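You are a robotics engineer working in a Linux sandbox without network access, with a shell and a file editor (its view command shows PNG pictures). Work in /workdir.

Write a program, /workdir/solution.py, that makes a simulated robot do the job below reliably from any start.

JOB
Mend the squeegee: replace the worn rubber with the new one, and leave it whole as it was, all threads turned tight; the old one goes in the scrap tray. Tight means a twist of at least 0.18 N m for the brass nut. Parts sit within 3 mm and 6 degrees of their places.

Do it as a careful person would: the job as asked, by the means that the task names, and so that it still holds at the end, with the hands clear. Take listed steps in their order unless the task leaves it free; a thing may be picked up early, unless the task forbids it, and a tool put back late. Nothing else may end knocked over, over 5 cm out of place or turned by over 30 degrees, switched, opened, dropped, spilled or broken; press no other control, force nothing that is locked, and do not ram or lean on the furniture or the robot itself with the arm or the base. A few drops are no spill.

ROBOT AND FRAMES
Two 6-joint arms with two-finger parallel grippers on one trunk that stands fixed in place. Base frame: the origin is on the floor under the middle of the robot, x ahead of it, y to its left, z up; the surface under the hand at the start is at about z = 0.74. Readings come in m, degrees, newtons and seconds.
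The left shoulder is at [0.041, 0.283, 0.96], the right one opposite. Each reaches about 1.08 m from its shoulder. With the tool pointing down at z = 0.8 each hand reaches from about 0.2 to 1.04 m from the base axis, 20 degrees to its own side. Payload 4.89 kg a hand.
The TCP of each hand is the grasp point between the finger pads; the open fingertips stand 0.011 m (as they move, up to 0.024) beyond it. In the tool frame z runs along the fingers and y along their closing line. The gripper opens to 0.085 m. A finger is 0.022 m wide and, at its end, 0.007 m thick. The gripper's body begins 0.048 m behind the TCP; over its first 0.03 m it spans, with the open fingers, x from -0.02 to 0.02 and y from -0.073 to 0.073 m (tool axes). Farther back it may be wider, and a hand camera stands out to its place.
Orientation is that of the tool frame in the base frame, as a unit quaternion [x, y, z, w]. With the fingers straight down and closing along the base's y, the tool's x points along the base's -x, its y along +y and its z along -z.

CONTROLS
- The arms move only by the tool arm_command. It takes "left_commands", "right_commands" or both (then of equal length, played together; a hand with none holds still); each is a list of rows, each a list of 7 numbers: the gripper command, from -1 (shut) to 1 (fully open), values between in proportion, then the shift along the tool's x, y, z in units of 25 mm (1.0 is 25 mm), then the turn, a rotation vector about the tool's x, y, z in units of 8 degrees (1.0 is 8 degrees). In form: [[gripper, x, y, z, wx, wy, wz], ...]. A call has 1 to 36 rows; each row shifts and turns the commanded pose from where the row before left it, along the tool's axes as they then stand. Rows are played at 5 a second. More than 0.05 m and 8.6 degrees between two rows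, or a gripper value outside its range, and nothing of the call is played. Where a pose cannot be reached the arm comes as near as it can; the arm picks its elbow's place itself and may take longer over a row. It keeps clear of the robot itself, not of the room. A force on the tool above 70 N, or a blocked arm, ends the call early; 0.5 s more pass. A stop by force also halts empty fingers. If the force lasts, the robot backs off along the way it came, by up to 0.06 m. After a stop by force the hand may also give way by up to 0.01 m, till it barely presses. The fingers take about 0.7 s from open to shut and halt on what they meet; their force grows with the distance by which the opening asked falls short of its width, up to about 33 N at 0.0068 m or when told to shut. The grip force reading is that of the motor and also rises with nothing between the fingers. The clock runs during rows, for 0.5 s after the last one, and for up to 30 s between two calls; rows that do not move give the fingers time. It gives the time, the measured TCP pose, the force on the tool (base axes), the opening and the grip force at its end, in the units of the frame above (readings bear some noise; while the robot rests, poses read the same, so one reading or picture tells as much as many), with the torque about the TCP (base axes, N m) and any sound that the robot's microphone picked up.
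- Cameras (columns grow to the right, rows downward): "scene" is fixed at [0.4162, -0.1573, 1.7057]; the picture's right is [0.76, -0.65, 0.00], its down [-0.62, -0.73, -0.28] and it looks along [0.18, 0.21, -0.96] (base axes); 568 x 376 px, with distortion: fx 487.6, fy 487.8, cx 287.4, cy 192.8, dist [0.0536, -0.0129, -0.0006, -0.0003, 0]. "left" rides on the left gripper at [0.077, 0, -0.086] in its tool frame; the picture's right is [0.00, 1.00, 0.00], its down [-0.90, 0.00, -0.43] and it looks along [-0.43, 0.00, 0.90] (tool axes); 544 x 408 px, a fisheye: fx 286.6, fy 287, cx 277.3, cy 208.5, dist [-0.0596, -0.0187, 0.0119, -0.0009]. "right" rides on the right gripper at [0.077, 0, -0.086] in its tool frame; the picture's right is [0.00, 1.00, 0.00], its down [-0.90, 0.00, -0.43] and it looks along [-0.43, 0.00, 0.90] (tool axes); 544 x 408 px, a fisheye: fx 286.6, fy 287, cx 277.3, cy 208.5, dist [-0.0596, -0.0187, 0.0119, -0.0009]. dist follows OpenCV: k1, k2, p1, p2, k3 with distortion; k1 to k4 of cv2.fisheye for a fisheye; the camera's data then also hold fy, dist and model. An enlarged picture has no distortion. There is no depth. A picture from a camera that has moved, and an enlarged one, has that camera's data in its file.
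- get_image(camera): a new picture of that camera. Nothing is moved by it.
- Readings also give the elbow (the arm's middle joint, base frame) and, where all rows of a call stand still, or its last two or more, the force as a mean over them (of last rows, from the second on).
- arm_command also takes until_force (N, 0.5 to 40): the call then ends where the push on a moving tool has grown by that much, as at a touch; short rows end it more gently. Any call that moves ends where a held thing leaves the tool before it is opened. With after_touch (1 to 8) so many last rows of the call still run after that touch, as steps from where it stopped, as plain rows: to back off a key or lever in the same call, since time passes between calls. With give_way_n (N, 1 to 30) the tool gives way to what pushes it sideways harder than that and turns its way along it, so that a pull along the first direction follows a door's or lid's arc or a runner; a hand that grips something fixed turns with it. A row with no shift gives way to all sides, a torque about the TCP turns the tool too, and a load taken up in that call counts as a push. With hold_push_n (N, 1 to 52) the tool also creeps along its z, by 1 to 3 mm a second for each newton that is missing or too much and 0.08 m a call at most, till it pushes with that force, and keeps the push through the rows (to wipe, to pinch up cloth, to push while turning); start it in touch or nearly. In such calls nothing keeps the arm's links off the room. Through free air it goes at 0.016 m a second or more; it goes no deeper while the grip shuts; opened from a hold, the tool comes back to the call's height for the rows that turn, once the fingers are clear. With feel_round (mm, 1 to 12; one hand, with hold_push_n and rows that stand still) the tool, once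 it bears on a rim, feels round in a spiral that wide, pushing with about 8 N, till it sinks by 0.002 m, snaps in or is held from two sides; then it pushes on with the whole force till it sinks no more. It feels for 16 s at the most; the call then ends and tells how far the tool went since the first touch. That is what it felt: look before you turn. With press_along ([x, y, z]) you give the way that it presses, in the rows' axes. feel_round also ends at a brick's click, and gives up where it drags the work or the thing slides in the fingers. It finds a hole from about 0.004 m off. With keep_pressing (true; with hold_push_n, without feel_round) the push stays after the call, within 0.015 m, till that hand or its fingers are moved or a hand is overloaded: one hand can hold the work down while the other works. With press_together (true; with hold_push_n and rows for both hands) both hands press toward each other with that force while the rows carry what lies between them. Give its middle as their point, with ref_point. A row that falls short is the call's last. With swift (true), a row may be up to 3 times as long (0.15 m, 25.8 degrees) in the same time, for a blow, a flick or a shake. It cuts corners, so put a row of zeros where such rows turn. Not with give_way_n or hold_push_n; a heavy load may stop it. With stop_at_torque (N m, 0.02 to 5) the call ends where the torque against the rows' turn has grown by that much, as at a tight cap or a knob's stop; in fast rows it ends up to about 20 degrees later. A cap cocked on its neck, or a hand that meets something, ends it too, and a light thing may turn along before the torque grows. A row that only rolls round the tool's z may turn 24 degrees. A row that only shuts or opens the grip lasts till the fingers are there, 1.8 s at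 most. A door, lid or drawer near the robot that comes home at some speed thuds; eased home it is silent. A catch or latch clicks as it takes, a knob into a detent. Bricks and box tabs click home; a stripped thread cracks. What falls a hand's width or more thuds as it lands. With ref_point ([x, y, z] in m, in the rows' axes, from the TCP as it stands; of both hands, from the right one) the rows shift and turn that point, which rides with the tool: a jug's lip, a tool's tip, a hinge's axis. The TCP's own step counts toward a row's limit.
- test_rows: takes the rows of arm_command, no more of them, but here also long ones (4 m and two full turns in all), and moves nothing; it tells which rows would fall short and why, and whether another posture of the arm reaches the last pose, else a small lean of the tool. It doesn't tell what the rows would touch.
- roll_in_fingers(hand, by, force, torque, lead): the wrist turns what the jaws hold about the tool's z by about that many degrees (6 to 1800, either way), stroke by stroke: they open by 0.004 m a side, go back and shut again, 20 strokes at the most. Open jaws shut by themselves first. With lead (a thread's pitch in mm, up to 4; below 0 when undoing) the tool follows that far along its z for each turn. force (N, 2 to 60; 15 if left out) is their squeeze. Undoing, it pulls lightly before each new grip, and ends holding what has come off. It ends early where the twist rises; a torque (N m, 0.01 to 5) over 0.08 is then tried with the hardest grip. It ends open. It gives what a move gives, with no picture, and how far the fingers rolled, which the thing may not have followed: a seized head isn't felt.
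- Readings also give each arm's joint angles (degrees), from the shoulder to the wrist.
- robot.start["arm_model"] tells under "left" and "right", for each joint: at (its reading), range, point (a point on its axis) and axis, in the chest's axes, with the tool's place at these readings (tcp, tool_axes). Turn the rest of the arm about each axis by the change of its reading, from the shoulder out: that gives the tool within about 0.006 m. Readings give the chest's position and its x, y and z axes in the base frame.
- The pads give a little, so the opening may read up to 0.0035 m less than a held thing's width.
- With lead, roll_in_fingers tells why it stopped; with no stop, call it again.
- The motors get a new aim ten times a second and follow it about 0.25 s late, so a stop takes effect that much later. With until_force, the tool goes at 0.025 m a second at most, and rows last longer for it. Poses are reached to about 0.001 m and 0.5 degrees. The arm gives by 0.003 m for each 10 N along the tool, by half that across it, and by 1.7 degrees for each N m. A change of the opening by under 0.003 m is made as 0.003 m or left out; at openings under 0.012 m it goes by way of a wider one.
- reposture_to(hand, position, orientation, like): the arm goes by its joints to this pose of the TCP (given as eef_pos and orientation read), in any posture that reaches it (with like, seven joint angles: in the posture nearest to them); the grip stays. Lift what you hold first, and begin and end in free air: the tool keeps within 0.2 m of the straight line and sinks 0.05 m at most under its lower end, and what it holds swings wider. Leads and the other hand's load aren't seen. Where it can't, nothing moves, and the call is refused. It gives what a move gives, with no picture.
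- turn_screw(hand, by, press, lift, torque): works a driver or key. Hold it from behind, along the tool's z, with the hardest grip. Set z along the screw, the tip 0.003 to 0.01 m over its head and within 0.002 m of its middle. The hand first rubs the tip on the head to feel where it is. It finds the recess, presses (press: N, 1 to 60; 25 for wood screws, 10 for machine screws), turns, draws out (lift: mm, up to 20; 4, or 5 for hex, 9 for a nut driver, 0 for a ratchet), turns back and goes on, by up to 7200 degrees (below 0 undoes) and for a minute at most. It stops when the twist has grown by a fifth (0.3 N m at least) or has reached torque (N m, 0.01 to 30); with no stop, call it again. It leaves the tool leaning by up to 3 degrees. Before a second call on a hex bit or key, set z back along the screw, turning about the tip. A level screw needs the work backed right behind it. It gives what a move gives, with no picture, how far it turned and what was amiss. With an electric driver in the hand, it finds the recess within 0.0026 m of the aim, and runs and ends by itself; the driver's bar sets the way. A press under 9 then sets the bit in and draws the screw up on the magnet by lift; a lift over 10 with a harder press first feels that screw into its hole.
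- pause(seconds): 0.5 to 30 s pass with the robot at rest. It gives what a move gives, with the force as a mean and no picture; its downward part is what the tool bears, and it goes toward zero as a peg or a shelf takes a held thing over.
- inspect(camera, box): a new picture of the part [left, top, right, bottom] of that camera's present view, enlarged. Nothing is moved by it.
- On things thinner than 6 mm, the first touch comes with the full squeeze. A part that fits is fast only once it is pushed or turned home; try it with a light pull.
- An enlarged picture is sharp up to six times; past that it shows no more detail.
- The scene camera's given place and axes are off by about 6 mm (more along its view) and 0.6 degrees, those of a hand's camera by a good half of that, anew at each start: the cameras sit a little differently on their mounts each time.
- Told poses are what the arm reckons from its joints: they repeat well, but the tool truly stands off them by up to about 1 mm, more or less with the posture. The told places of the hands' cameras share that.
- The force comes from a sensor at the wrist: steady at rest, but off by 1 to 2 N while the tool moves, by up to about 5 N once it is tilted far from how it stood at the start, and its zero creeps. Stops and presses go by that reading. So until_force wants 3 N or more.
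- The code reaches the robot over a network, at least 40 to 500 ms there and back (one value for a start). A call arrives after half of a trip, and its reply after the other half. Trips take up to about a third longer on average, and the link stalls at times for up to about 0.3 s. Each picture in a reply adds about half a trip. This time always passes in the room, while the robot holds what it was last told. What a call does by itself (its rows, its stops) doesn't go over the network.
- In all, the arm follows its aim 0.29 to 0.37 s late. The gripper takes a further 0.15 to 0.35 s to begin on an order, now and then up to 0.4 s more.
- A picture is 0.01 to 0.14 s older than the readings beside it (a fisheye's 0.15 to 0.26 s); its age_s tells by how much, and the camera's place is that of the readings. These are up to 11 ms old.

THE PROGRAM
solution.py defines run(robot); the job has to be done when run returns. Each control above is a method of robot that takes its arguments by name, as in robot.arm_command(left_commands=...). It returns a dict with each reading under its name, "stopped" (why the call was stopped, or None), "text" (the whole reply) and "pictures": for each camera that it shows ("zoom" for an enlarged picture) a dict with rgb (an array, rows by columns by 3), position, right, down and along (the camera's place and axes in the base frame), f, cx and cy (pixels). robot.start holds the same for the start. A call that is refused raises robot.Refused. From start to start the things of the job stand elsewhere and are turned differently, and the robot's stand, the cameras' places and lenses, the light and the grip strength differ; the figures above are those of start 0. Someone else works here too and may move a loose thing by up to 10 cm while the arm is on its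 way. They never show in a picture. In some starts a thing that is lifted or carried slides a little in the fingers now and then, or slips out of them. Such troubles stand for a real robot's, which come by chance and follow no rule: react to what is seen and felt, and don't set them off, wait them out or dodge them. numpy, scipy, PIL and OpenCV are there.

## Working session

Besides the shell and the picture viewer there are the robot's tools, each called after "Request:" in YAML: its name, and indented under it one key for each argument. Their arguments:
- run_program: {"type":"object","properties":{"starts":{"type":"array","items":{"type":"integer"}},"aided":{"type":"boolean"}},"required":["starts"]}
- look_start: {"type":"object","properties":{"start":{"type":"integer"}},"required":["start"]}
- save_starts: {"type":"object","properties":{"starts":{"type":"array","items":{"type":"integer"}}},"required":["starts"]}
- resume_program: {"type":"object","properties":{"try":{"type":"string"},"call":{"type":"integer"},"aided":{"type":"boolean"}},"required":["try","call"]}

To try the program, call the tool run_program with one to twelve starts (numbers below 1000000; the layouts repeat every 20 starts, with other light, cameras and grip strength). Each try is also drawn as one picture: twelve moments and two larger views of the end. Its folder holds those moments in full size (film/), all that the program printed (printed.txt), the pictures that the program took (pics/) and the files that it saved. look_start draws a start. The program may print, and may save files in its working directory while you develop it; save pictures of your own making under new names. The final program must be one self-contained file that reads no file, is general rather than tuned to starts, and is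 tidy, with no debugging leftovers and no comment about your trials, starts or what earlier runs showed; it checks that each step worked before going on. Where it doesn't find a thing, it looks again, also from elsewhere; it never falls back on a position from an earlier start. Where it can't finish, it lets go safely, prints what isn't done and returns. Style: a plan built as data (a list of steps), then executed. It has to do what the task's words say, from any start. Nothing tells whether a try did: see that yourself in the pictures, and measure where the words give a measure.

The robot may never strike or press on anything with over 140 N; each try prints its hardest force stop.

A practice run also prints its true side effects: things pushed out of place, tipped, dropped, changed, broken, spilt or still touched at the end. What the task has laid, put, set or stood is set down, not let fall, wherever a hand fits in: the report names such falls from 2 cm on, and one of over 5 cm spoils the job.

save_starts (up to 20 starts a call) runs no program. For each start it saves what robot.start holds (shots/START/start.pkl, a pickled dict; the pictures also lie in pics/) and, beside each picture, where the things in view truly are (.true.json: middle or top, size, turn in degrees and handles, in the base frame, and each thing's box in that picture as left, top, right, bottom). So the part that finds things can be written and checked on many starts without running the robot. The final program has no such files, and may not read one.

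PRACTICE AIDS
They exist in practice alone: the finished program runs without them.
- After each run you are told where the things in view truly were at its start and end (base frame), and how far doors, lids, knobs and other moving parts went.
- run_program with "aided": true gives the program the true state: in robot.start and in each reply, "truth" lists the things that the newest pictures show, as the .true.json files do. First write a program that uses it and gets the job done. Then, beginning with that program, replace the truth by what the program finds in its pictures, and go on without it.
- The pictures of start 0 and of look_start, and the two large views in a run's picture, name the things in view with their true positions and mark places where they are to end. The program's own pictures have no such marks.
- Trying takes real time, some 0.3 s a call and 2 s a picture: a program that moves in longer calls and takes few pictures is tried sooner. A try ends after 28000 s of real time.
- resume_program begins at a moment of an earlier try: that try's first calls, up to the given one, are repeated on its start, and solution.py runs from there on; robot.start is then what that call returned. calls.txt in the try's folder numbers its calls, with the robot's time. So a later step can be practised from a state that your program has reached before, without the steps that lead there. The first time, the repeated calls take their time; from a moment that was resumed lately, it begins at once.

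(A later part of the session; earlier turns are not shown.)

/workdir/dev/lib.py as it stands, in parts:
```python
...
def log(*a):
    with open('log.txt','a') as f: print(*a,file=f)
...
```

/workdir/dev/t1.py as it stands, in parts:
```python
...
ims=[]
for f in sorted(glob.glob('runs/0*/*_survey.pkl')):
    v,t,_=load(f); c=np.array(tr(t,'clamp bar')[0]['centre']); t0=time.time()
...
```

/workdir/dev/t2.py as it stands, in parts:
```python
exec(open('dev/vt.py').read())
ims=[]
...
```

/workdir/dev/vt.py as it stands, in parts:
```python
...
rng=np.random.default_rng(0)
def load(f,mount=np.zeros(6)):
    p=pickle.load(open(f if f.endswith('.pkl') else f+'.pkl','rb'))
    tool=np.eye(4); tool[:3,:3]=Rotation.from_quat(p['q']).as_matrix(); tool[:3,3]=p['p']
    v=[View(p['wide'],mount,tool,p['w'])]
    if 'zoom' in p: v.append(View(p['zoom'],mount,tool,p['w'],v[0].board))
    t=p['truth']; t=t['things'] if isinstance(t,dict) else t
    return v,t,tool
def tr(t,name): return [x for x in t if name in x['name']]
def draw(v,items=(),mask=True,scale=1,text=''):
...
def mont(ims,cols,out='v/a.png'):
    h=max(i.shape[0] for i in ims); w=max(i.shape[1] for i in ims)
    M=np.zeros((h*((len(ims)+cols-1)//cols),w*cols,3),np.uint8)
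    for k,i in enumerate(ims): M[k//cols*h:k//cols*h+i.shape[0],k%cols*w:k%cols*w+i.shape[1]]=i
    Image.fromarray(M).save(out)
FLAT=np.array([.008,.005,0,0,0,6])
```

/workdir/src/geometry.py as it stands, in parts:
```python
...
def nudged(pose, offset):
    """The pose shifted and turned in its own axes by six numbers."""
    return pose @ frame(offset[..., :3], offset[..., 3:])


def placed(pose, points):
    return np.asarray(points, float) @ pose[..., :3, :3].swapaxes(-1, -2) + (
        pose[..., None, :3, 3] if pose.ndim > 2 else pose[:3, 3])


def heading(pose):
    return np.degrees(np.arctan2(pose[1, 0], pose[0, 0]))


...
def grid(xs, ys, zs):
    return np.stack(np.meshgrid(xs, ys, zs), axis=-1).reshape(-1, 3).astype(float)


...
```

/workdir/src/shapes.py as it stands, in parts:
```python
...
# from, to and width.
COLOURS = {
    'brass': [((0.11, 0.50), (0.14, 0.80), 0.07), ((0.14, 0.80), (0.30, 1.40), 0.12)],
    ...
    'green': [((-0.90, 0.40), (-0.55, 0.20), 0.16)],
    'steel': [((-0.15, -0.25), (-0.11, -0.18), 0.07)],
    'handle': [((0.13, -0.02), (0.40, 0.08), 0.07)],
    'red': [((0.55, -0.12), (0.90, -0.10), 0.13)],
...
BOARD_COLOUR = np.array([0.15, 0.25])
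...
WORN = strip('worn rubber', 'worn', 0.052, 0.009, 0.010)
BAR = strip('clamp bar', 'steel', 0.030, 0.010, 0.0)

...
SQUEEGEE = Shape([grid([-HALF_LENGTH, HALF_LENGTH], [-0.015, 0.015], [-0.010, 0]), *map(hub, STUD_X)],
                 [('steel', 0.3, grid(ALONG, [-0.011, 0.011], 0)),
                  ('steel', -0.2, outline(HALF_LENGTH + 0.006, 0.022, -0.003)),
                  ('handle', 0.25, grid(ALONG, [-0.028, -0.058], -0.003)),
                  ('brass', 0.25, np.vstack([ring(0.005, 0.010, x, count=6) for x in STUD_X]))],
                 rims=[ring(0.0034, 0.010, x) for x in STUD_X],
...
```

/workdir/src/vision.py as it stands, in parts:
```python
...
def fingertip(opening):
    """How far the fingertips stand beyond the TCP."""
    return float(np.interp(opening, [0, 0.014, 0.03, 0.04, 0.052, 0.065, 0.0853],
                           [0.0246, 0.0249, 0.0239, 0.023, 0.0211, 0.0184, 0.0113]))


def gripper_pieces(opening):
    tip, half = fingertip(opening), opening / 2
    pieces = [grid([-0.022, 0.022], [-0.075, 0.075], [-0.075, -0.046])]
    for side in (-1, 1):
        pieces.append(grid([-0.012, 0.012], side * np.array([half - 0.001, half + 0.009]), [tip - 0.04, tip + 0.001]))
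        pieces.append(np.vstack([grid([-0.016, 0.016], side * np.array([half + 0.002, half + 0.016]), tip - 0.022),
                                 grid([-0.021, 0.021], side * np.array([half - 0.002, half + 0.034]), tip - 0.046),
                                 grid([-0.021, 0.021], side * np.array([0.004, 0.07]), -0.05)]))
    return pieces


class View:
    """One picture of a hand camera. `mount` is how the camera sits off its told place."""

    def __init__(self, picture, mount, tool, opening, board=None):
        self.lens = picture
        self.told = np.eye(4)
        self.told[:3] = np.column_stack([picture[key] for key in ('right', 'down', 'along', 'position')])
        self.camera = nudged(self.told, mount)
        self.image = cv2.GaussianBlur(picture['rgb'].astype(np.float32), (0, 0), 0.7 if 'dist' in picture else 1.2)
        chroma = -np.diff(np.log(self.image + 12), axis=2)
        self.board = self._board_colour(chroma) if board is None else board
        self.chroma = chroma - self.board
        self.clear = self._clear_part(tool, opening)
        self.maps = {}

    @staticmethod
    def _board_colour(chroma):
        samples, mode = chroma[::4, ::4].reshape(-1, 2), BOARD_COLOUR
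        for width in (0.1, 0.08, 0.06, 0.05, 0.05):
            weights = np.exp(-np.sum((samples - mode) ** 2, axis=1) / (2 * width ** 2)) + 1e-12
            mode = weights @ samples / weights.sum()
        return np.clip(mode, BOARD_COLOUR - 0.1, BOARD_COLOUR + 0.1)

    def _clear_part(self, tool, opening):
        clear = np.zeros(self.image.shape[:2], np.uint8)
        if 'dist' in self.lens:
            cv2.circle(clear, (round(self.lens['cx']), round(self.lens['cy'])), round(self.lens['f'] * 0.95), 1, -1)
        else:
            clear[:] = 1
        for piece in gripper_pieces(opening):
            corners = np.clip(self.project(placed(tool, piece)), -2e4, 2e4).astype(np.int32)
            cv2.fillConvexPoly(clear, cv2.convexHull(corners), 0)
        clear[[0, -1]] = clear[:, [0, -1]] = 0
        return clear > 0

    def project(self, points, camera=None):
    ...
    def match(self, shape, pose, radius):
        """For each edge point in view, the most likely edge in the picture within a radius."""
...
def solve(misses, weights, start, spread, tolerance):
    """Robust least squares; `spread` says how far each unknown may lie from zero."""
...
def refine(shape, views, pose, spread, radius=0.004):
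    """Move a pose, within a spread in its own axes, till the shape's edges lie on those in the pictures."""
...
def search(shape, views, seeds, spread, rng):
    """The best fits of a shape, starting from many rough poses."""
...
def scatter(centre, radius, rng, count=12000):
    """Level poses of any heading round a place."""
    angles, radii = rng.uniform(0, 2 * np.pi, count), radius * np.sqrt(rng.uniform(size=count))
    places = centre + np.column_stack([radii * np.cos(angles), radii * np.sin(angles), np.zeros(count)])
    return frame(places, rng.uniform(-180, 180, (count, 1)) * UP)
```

View /workdir/v/a.png

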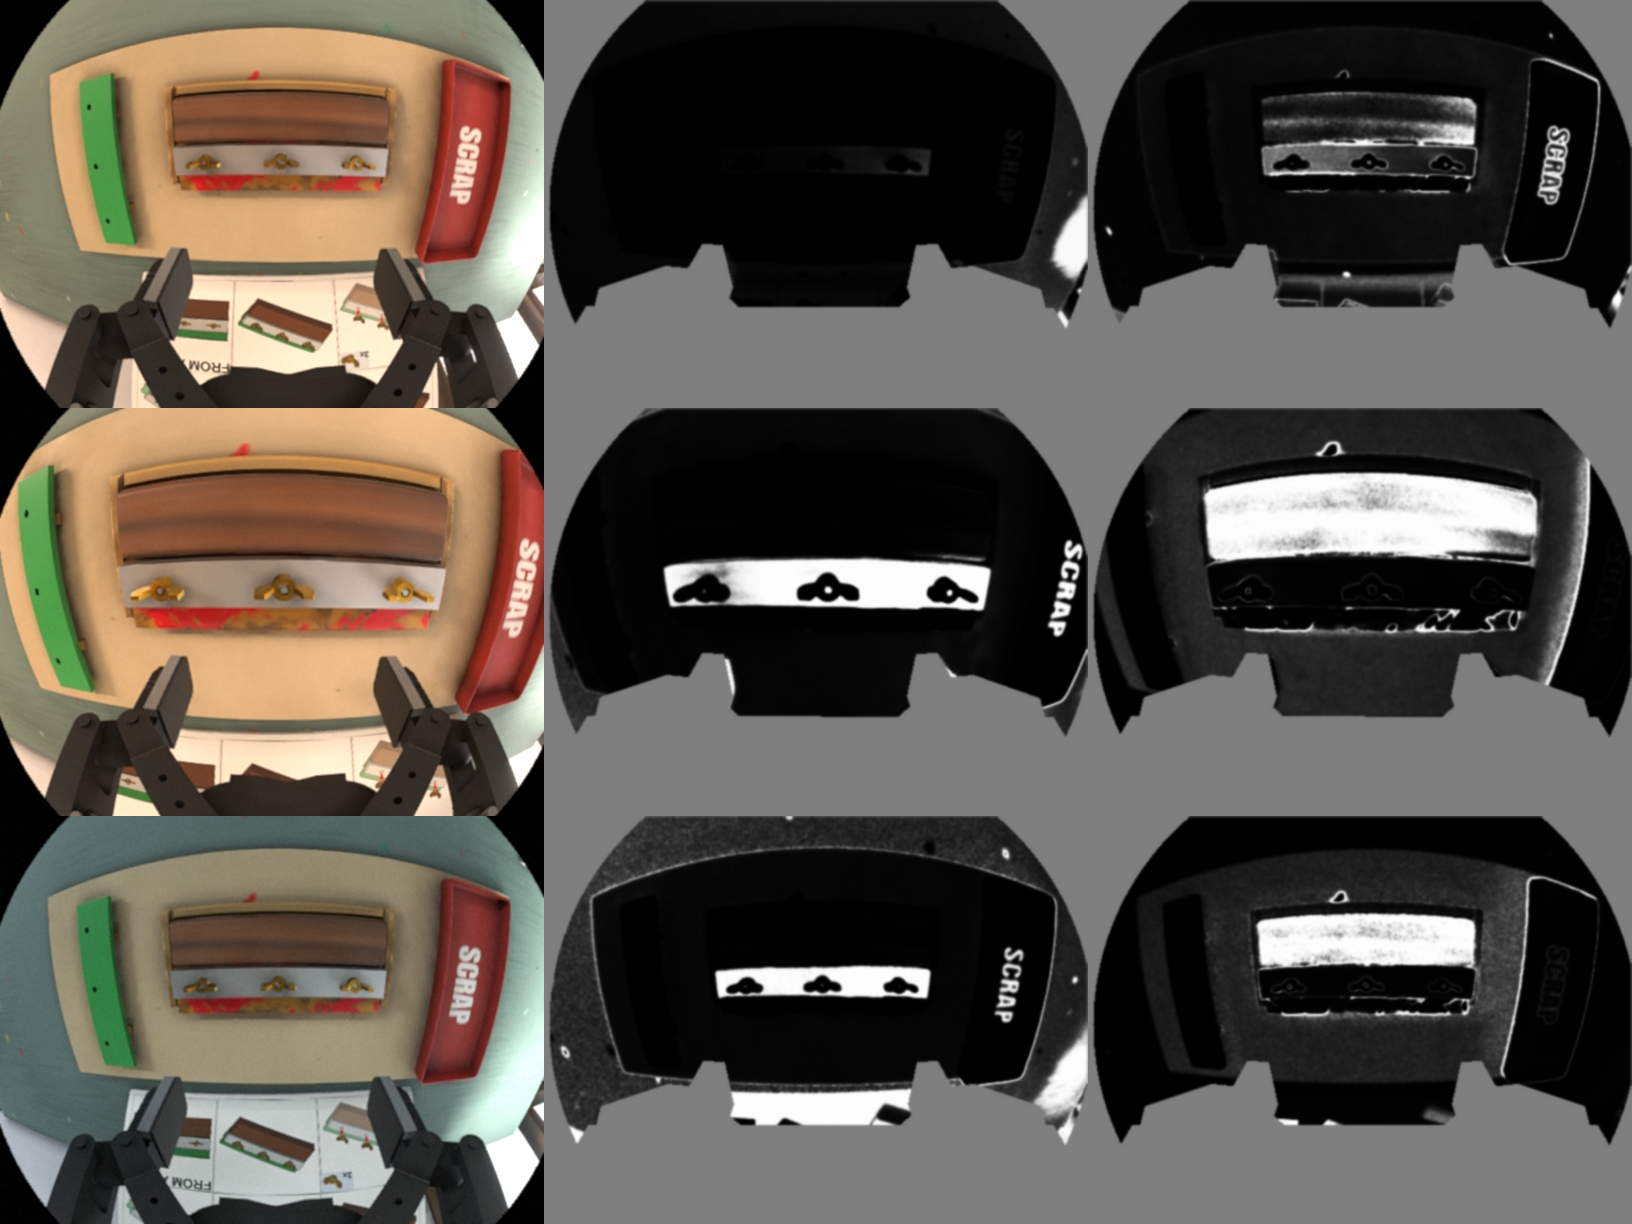

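```bash
cd /workdir; python - <<'E'
s=open('src/vision.py').read()
a=s.index('def gripper_pieces'); b=s.index('class View')
s=s[:a]+'''def gripper_pieces(opening):
    """Convex pieces that cover the gripper, in tool axes."""
    tip, half = fingertip(opening), opening / 2
    pieces = [grid([-0.02, 0.02], [y, y + 0.025], [-0.07, -0.047]) for y in np.arange(-3, 3) * 0.025]
    for side in (-1, 1):
        pad = grid([-0.012, 0.012], side * np.array([half - 0.001, half + 0.009]), [tip - 0.04, tip + 0.001])
        knuckle = grid([-0.016, 0.016], side * np.array([half + 0.002, half + 0.016]), tip - 0.024)
        joint = grid([-0.02, 0.02], side * np.array([half - 0.002, half + 0.03]), tip - 0.046)
        root = grid([-0.02, 0.02], side * np.array([half * 0.35, 0.062]), -0.05)
        pieces += [pad, np.vstack([knuckle, joint]), np.vstack([joint, root])]
    return pieces


'''+s[b:]
a=s.index("        chroma = -np.diff"); b=s.index('    def _clear_part')
s=s[:a]+'''        self.clear = self._clear_part(tool, opening)
        chroma = -np.diff(np.log(self.image + 12), axis=2)
        self.board = self._board_colour(chroma[self.clear]) if board is None else board
        glare = np.clip((self.image.min(axis=2, keepdims=True) - 190) / 50, 0, 1)
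        self.chroma = (chroma - self.board) * (1 - glare) + np.array(GREY) * glare
        self.maps = {}

    @staticmethod
    def _board_colour(chroma):
        """The commonest colour near the board's, best with grey things beside it."""
        def share(colours):
            return np.sqrt(np.mean(np.exp(-np.sum((samples - colours[:, None]) ** 2, axis=2) / 0.03 ** 2), axis=1))

        samples, steps = chroma[::60], np.arange(-0.13, 0.135, 0.01)
        colours = BOARD_COLOUR + grid(steps, steps, 0)[:, :2]
        return colours[np.argmax(share(colours) + 0.5 * share(colours + GREY))]

'''+s[b:]
s+='''
def calibrate(sightings, squeegee):
    """The camera's mount and the squeegee's pose that explain views from several sides.

    A sighting is a list of views and the pose that fits them alone; the squeegee's height stays as given.
    """
    pairs = [(view, view.match(SQUEEGEE, pose, 0.0008)) for views, pose in sightings for view in views]
    pairs = [pair for pair in pairs if pair[1]]

    def misses(values):
        pose = nudged(squeegee, values[6:])
        return np.concatenate([view.misses(match, pose, nudged(view.told, values[:6])) for view, match in pairs])

    weights = np.concatenate([match.weights for _, match in pairs])
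    spread = [0.004, 0.004, 0.004, 0.3, 0.3, 0.3, 0.005, 0.005, 0, 0, 0, 2]
    values = np.zeros(12)
    for tolerance in (0.01, 0.002, 0.0005, 0.0003):
        values = solve(misses, weights, values, spread, tolerance)
    return values[:6], nudged(squeegee, values[6:]), np.median(np.abs(misses(values))[weights > 0])

'''
open('src/vision.py','w').write(s)
s=open('src/shapes.py').read()
s=s.replace("COLOURS = {","GREY = (-0.11, -0.20)\nCOLOURS = {").replace("'steel': [((-0.15, -0.25), (-0.11, -0.18), 0.07)]","'steel': [((-0.14, -0.24), (-0.08, -0.17), 0.07)]").replace("((0.13, -0.02), (0.40, 0.08), 0.07)","((0.15, 0.0), (0.35, 0.08), 0.07)")
open('src/shapes.py','w').write(s)
E
cat > dev/t3.py <<'E'
exec(open('dev/vt.py').read())
ims=[]; M={}
for f in sorted(glob.glob('runs/0*/*_survey.pkl')):
    v,t,_=load(f); c=np.array(tr(t,'clamp bar')[0]['centre']); t0=time.time()
    fit=search(SQUEEGEE,v,scatter(np.array([.66,0,.779]),.25,rng,40000),FLAT,rng)[0]
    S=[]
    for i in range(4):
        vs,_,_=load(f.replace('survey',f'cal{i}'))
        g=search(SQUEEGEE,vs[:1],nudged(fit.pose,rng.normal(size=(500,6))*[.006,.006,0,0,0,1]),[.003,.002,0,0,0,1],rng)[0]
        g=refine(SQUEEGEE,vs,g.pose,[.003,.003,.004,.5,.5,1],.003); S.append((vs,g.pose))
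    m,P,res=calibrate(S,fit.pose); M[f[5:-11]]=(m,P,v[0].board)
    print(f[5:22],v[0].board,round(fit.colour,2),(m*[1e3,1e3,1e3,1,1,1]).round(2),((P[:2,3]-c[:2])*1e3).round(2),round(heading(P),2),round(res*1e3,3),round(time.time()-t0,1))
    if len(ims)<6 and 'start14' in f or 'start11' in f:
        for i in (0,1,3): 
            for w in load(f.replace('survey',f'cal{i}'),m)[0]: ims.append(draw(w,[(SQUEEGEE,P)]))
pickle.dump(M,open('dev/mounts.pkl','wb'))
mont(ims[0:6:2]+ims[1:6:2]+ims[7:12:2],3)
E
python dev/t3.py 2>&1 | sed 's/np.float[0-9]*//g'
```

```text
007_start0/left_s [0.15 0.24] 0.53 [ 1.33  2.39 -4.58  0.08 -0.17 -0.  ] [-0.27  0.07] -90.02 0.264 2.9
007_start0/right_ [0.17 0.26] 0.62 [-0.98 -0.29 -3.71  0.14 -0.05  0.23] [0.79 0.32] -89.79 0.212 2.5
007_start14/left_ [0.13 0.23] 0.67 [-1.69 -0.27 -5.53  0.03  0.37 -0.39] [ 0.18 -0.06] -89.89 0.231 2.6
007_start14/right [0.18 0.3 ] 0.61 [ 1.   -2.01 -3.13  0.24  0.    0.14] [ 0.12 -0.25] -89.74 0.209 2.8
007_start2/left_s [0.11 0.25] 0.73 [-0.37  2.15  1.52 -0.   -0.26 -0.21] [-0.05 -0.26] -90.02 0.227 3.0
007_start2/right_ [0.15 0.25] 0.61 [ 0.35 -2.39 -3.38  0.18  0.12  0.01] [-1.11 -0.85] -89.71 0.259 3.1
010_start1/right_ [0.15 0.27] 0.61 [ 3.23 -0.53 -6.09  0.03  0.17 -0.42] [ 1.05 -0.34] -89.66 0.245 3.0
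010_start10/right [0.1 0.2] 0.71 [-2.34  2.04 -3.92 -0.02 -0.    0.1 ] [0.38 0.54] -89.87 0.204 3.1
010_start11/right [0.23 0.32] 0.55 [-3.17  3.36 -3.76  0.23  0.01 -0.16] [0.21 0.71] -90.02 0.222 3.1
010_start12/right [0.14 0.24] 0.63 [-3.18 -3.55 -7.99  0.23 -0.09  0.23] [-0.68  0.36] -90.03 0.247 3.0
010_start14/right [0.18 0.3 ] 0.63 [ 1.41 -2.26 -3.08  0.18 -0.14  0.28] [ 0.12 -0.4 ] -89.93 0.229 3.4
010_start3/right_ [0.14 0.27] 0.7 [ 2.35  0.08  3.98  0.    0.01 -0.29] [0.1  0.35] -89.91 0.201 3.6
010_start4/right_ [0.07 0.19] 0.62 [ 0.72 -2.99 -3.42  0.14 -0.19 -0.16] [-0.08  1.3 ] -89.76 0.254 3.1
010_start5/right_ [0.14 0.23] 0.63 [ 1.95  1.44 -3.63  0.16  0.19 -0.24] [-0.38  0.7 ] -89.97 0.229 3.5
010_start6/right_ [0.15 0.24] 0.7 [ 2.43  1.12  2.32 -0.04  0.07 -0.19] [-0.74 -0.61] -90.24 0.2 3.3
010_start7/right_ [0.15 0.24] 0.7 [-1.37  1.89  3.3   0.47 -0.07 -0.2 ] [-0.4   0.86] -89.94 0.193 3.1
010_start8/right_ [0.14 0.29] 0.6 [ 1.92  1.2  -2.25  0.16 -0.19  0.05] [1.09 0.33] -89.82 0.211 3.1
010_start9/right_ [0.15 0.23] 0.71 [ 0.33  1.77 -3.89  0.13  0.41 -0.39] [0.46 0.36] -89.81 0.222 3.2
```

View /workdir/v/a.png

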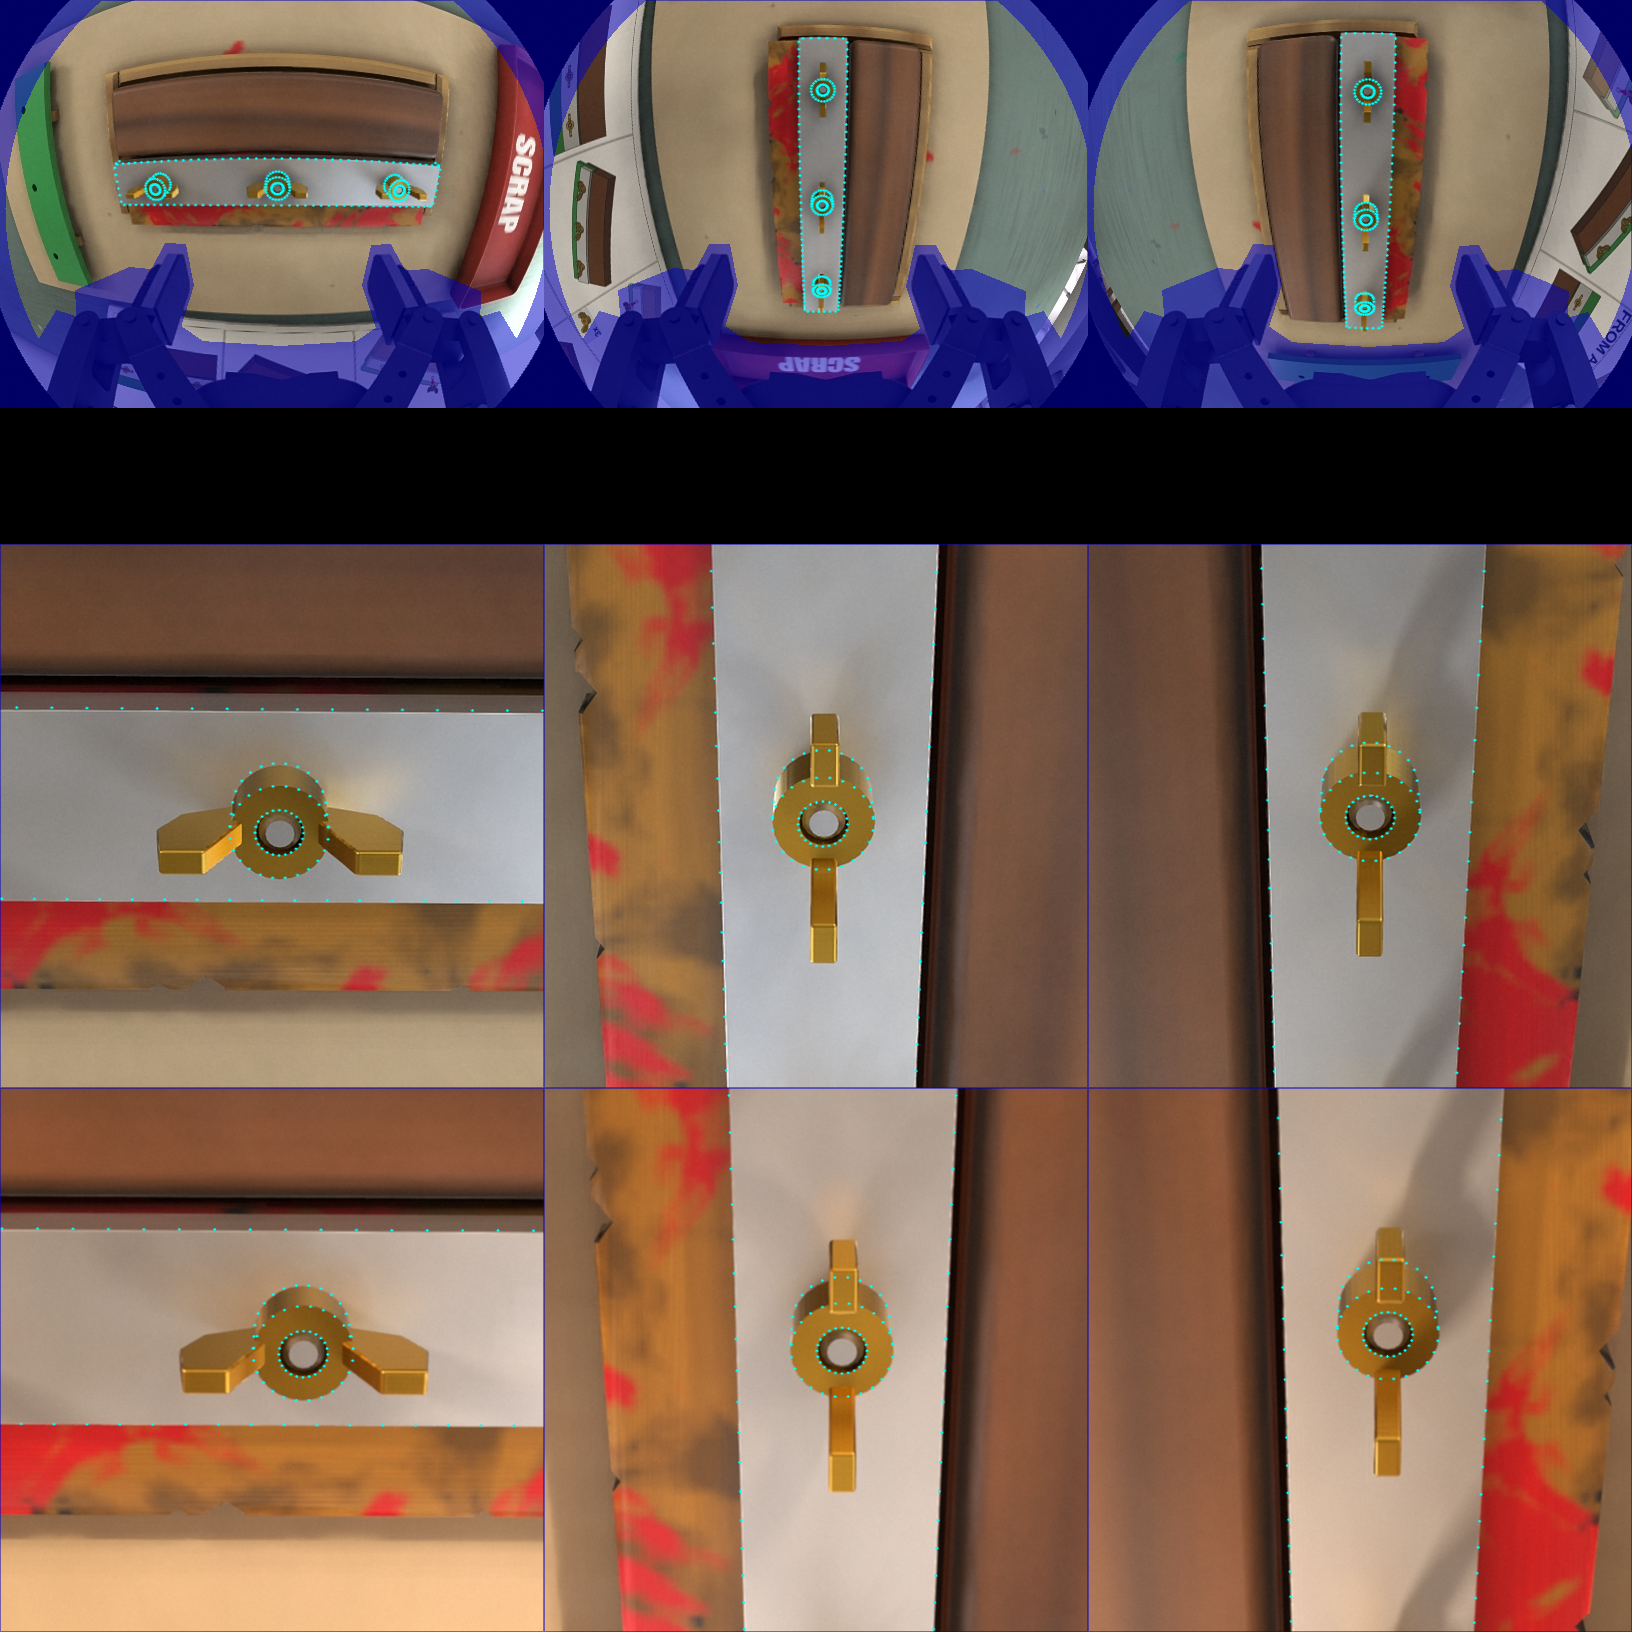

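```bash
cd /workdir; cat > dev/t4.py <<'E'
exec(open('dev/vt.py').read())
M=pickle.load(open('dev/mounts.pkl','rb')); ims=[]
for k in list(M)[6:12]:
    m,P,b=M[k]; s=k[4:12]+'\n'
    for i in range(4):
        for w in load(f'runs/{k}_cal{i}',m)[0]:
            g=refine(SQUEEGEE,[w],P,[.003,.003,0,0,0,1],.0015); d=np.linalg.inv(P)@g.pose; mm=w.match(SQUEEGEE,g.pose,.0008); r=w.misses(mm,g.pose)[mm.weights>0]
            dc=(g.pose[:3,3]-P[:3,3])@w.camera[:3,:3]
            s+=f'  [{dc[0]*1e3:5.2f} {dc[1]*1e3:5.2f} {heading(d):5.2f} r{np.median(abs(r))*1e3:.2f} e{g.edges:.2f}]'+('\n' if i%2 and 'dist' not in w.lens else '')
    print(s,end='')
k='010_start3/right'; m,P,b=M[k]
for i in (0,2,1):
    w=load(f'runs/{k}_cal{i}',m)[0][1]; im=draw(w,[(NUT,P)],scale=2); c=(w.project(placed(P,[0,0,.01]))*2).astype(int); ims.append(im[max(0,c[1]-300):c[1]+330,c[0]-290:c[0]+290])
for i in (0,1,3):
    w=load(f'runs/{k}_cal{i}',m)[0][0]; im=draw(w,[(SQUEEGEE,P)],scale=4,mask=False); c=(w.project(placed(P,[.075 if i!=3 else -.075,0,.01]))*4).astype(int); ims.append(im[max(0,c[1]-300):c[1]+330,max(0,c[0]-290):c[0]+290])
mont(ims,3)
E
python dev/t4.py
```

```text
start1/r
  [-0.03 -0.17 -0.08 r0.22 e0.67]  [ 0.12  0.14 -0.09 r0.13 e0.99]  [-0.39 -0.27 -0.12 r0.24 e0.60]  [ 0.08 -0.15 -0.11 r0.06 e0.94]
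  [-0.35 -0.25 -0.11 r0.24 e0.66]  [ 0.01  0.11 -0.12 r0.19 e0.91]  [-0.35 -0.15 -0.10 r0.18 e0.69]  [ 0.03 -0.01 -0.06 r0.08 e0.96]
start10/
  [-0.24 -0.10 -0.04 r0.11 e0.85]  [ 0.02  0.15  0.03 r0.11 e0.98]  [-0.34 -0.29 -0.15 r0.13 e0.79]  [ 0.10 -0.02 -0.08 r0.06 e0.96]
  [-0.28 -0.31  0.13 r0.17 e0.71]  [ 0.06  0.14  0.11 r0.18 e0.95]  [-0.34 -0.16 -0.14 r0.11 e0.81]  [ 0.06 -0.05 -0.10 r0.04 e0.96]
start11/
  [-0.15 -0.23 -0.11 r0.20 e0.74]  [ 0.03  0.05 -0.05 r0.10 e0.99]  [-0.38 -0.16 -0.11 r0.23 e0.64]  [ 0.06  0.05 -0.04 r0.08 e0.96]
  [-0.31 -0.27 -0.06 r0.25 e0.60]  [-0.03  0.12 -0.05 r0.19 e0.94]  [-0.30 -0.13 -0.11 r0.21 e0.72]  [ 0.07  0.05 -0.06 r0.06 e0.96]
start12/
  [-0.40 -0.09 -0.03 r0.17 e0.81]  [-0.00  0.20 -0.03 r0.12 e0.97]  [-0.38 -0.19 -0.18 r0.20 e0.65]  [ 0.13 -0.15 -0.14 r0.05 e0.96]
  [-0.51 -0.20  0.08 r0.24 e0.61]  [ 0.04  0.17  0.11 r0.18 e0.94]  [-0.43 -0.20 -0.22 r0.18 e0.67]  [ 0.03 -0.26 -0.14 r0.05 e0.94]
start14/
  [-0.29 -0.15 -0.02 r0.22 e0.70]  [ 0.04  0.18 -0.05 r0.14 e0.98]  [-0.37 -0.14 -0.15 r0.20 e0.66]  [ 0.07 -0.14 -0.11 r0.05 e0.97]
  [-0.32 -0.26  0.10 r0.24 e0.70]  [ 0.13  0.13 -0.04 r0.19 e0.91]  [-0.37 -0.22 -0.13 r0.15 e0.81]  [ 0.04  0.00 -0.08 r0.08 e0.95]
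start3/r
  [-0.25 -0.13 -0.07 r0.16 e0.78]  [ 0.10  0.09 -0.07 r0.10 e0.99]  [-0.32 -0.34 -0.08 r0.19 e0.71]  [ 0.07 -0.06 -0.05 r0.04 e0.92]
  [-0.57 -0.22 -0.14 r0.18 e0.62]  [ 0.03  0.16 -0.17 r0.17 e0.91]  [-0.29 -0.19 -0.10 r0.13 e0.81]  [ 0.04  0.05 -0.03 r0.06 e0.97]
```

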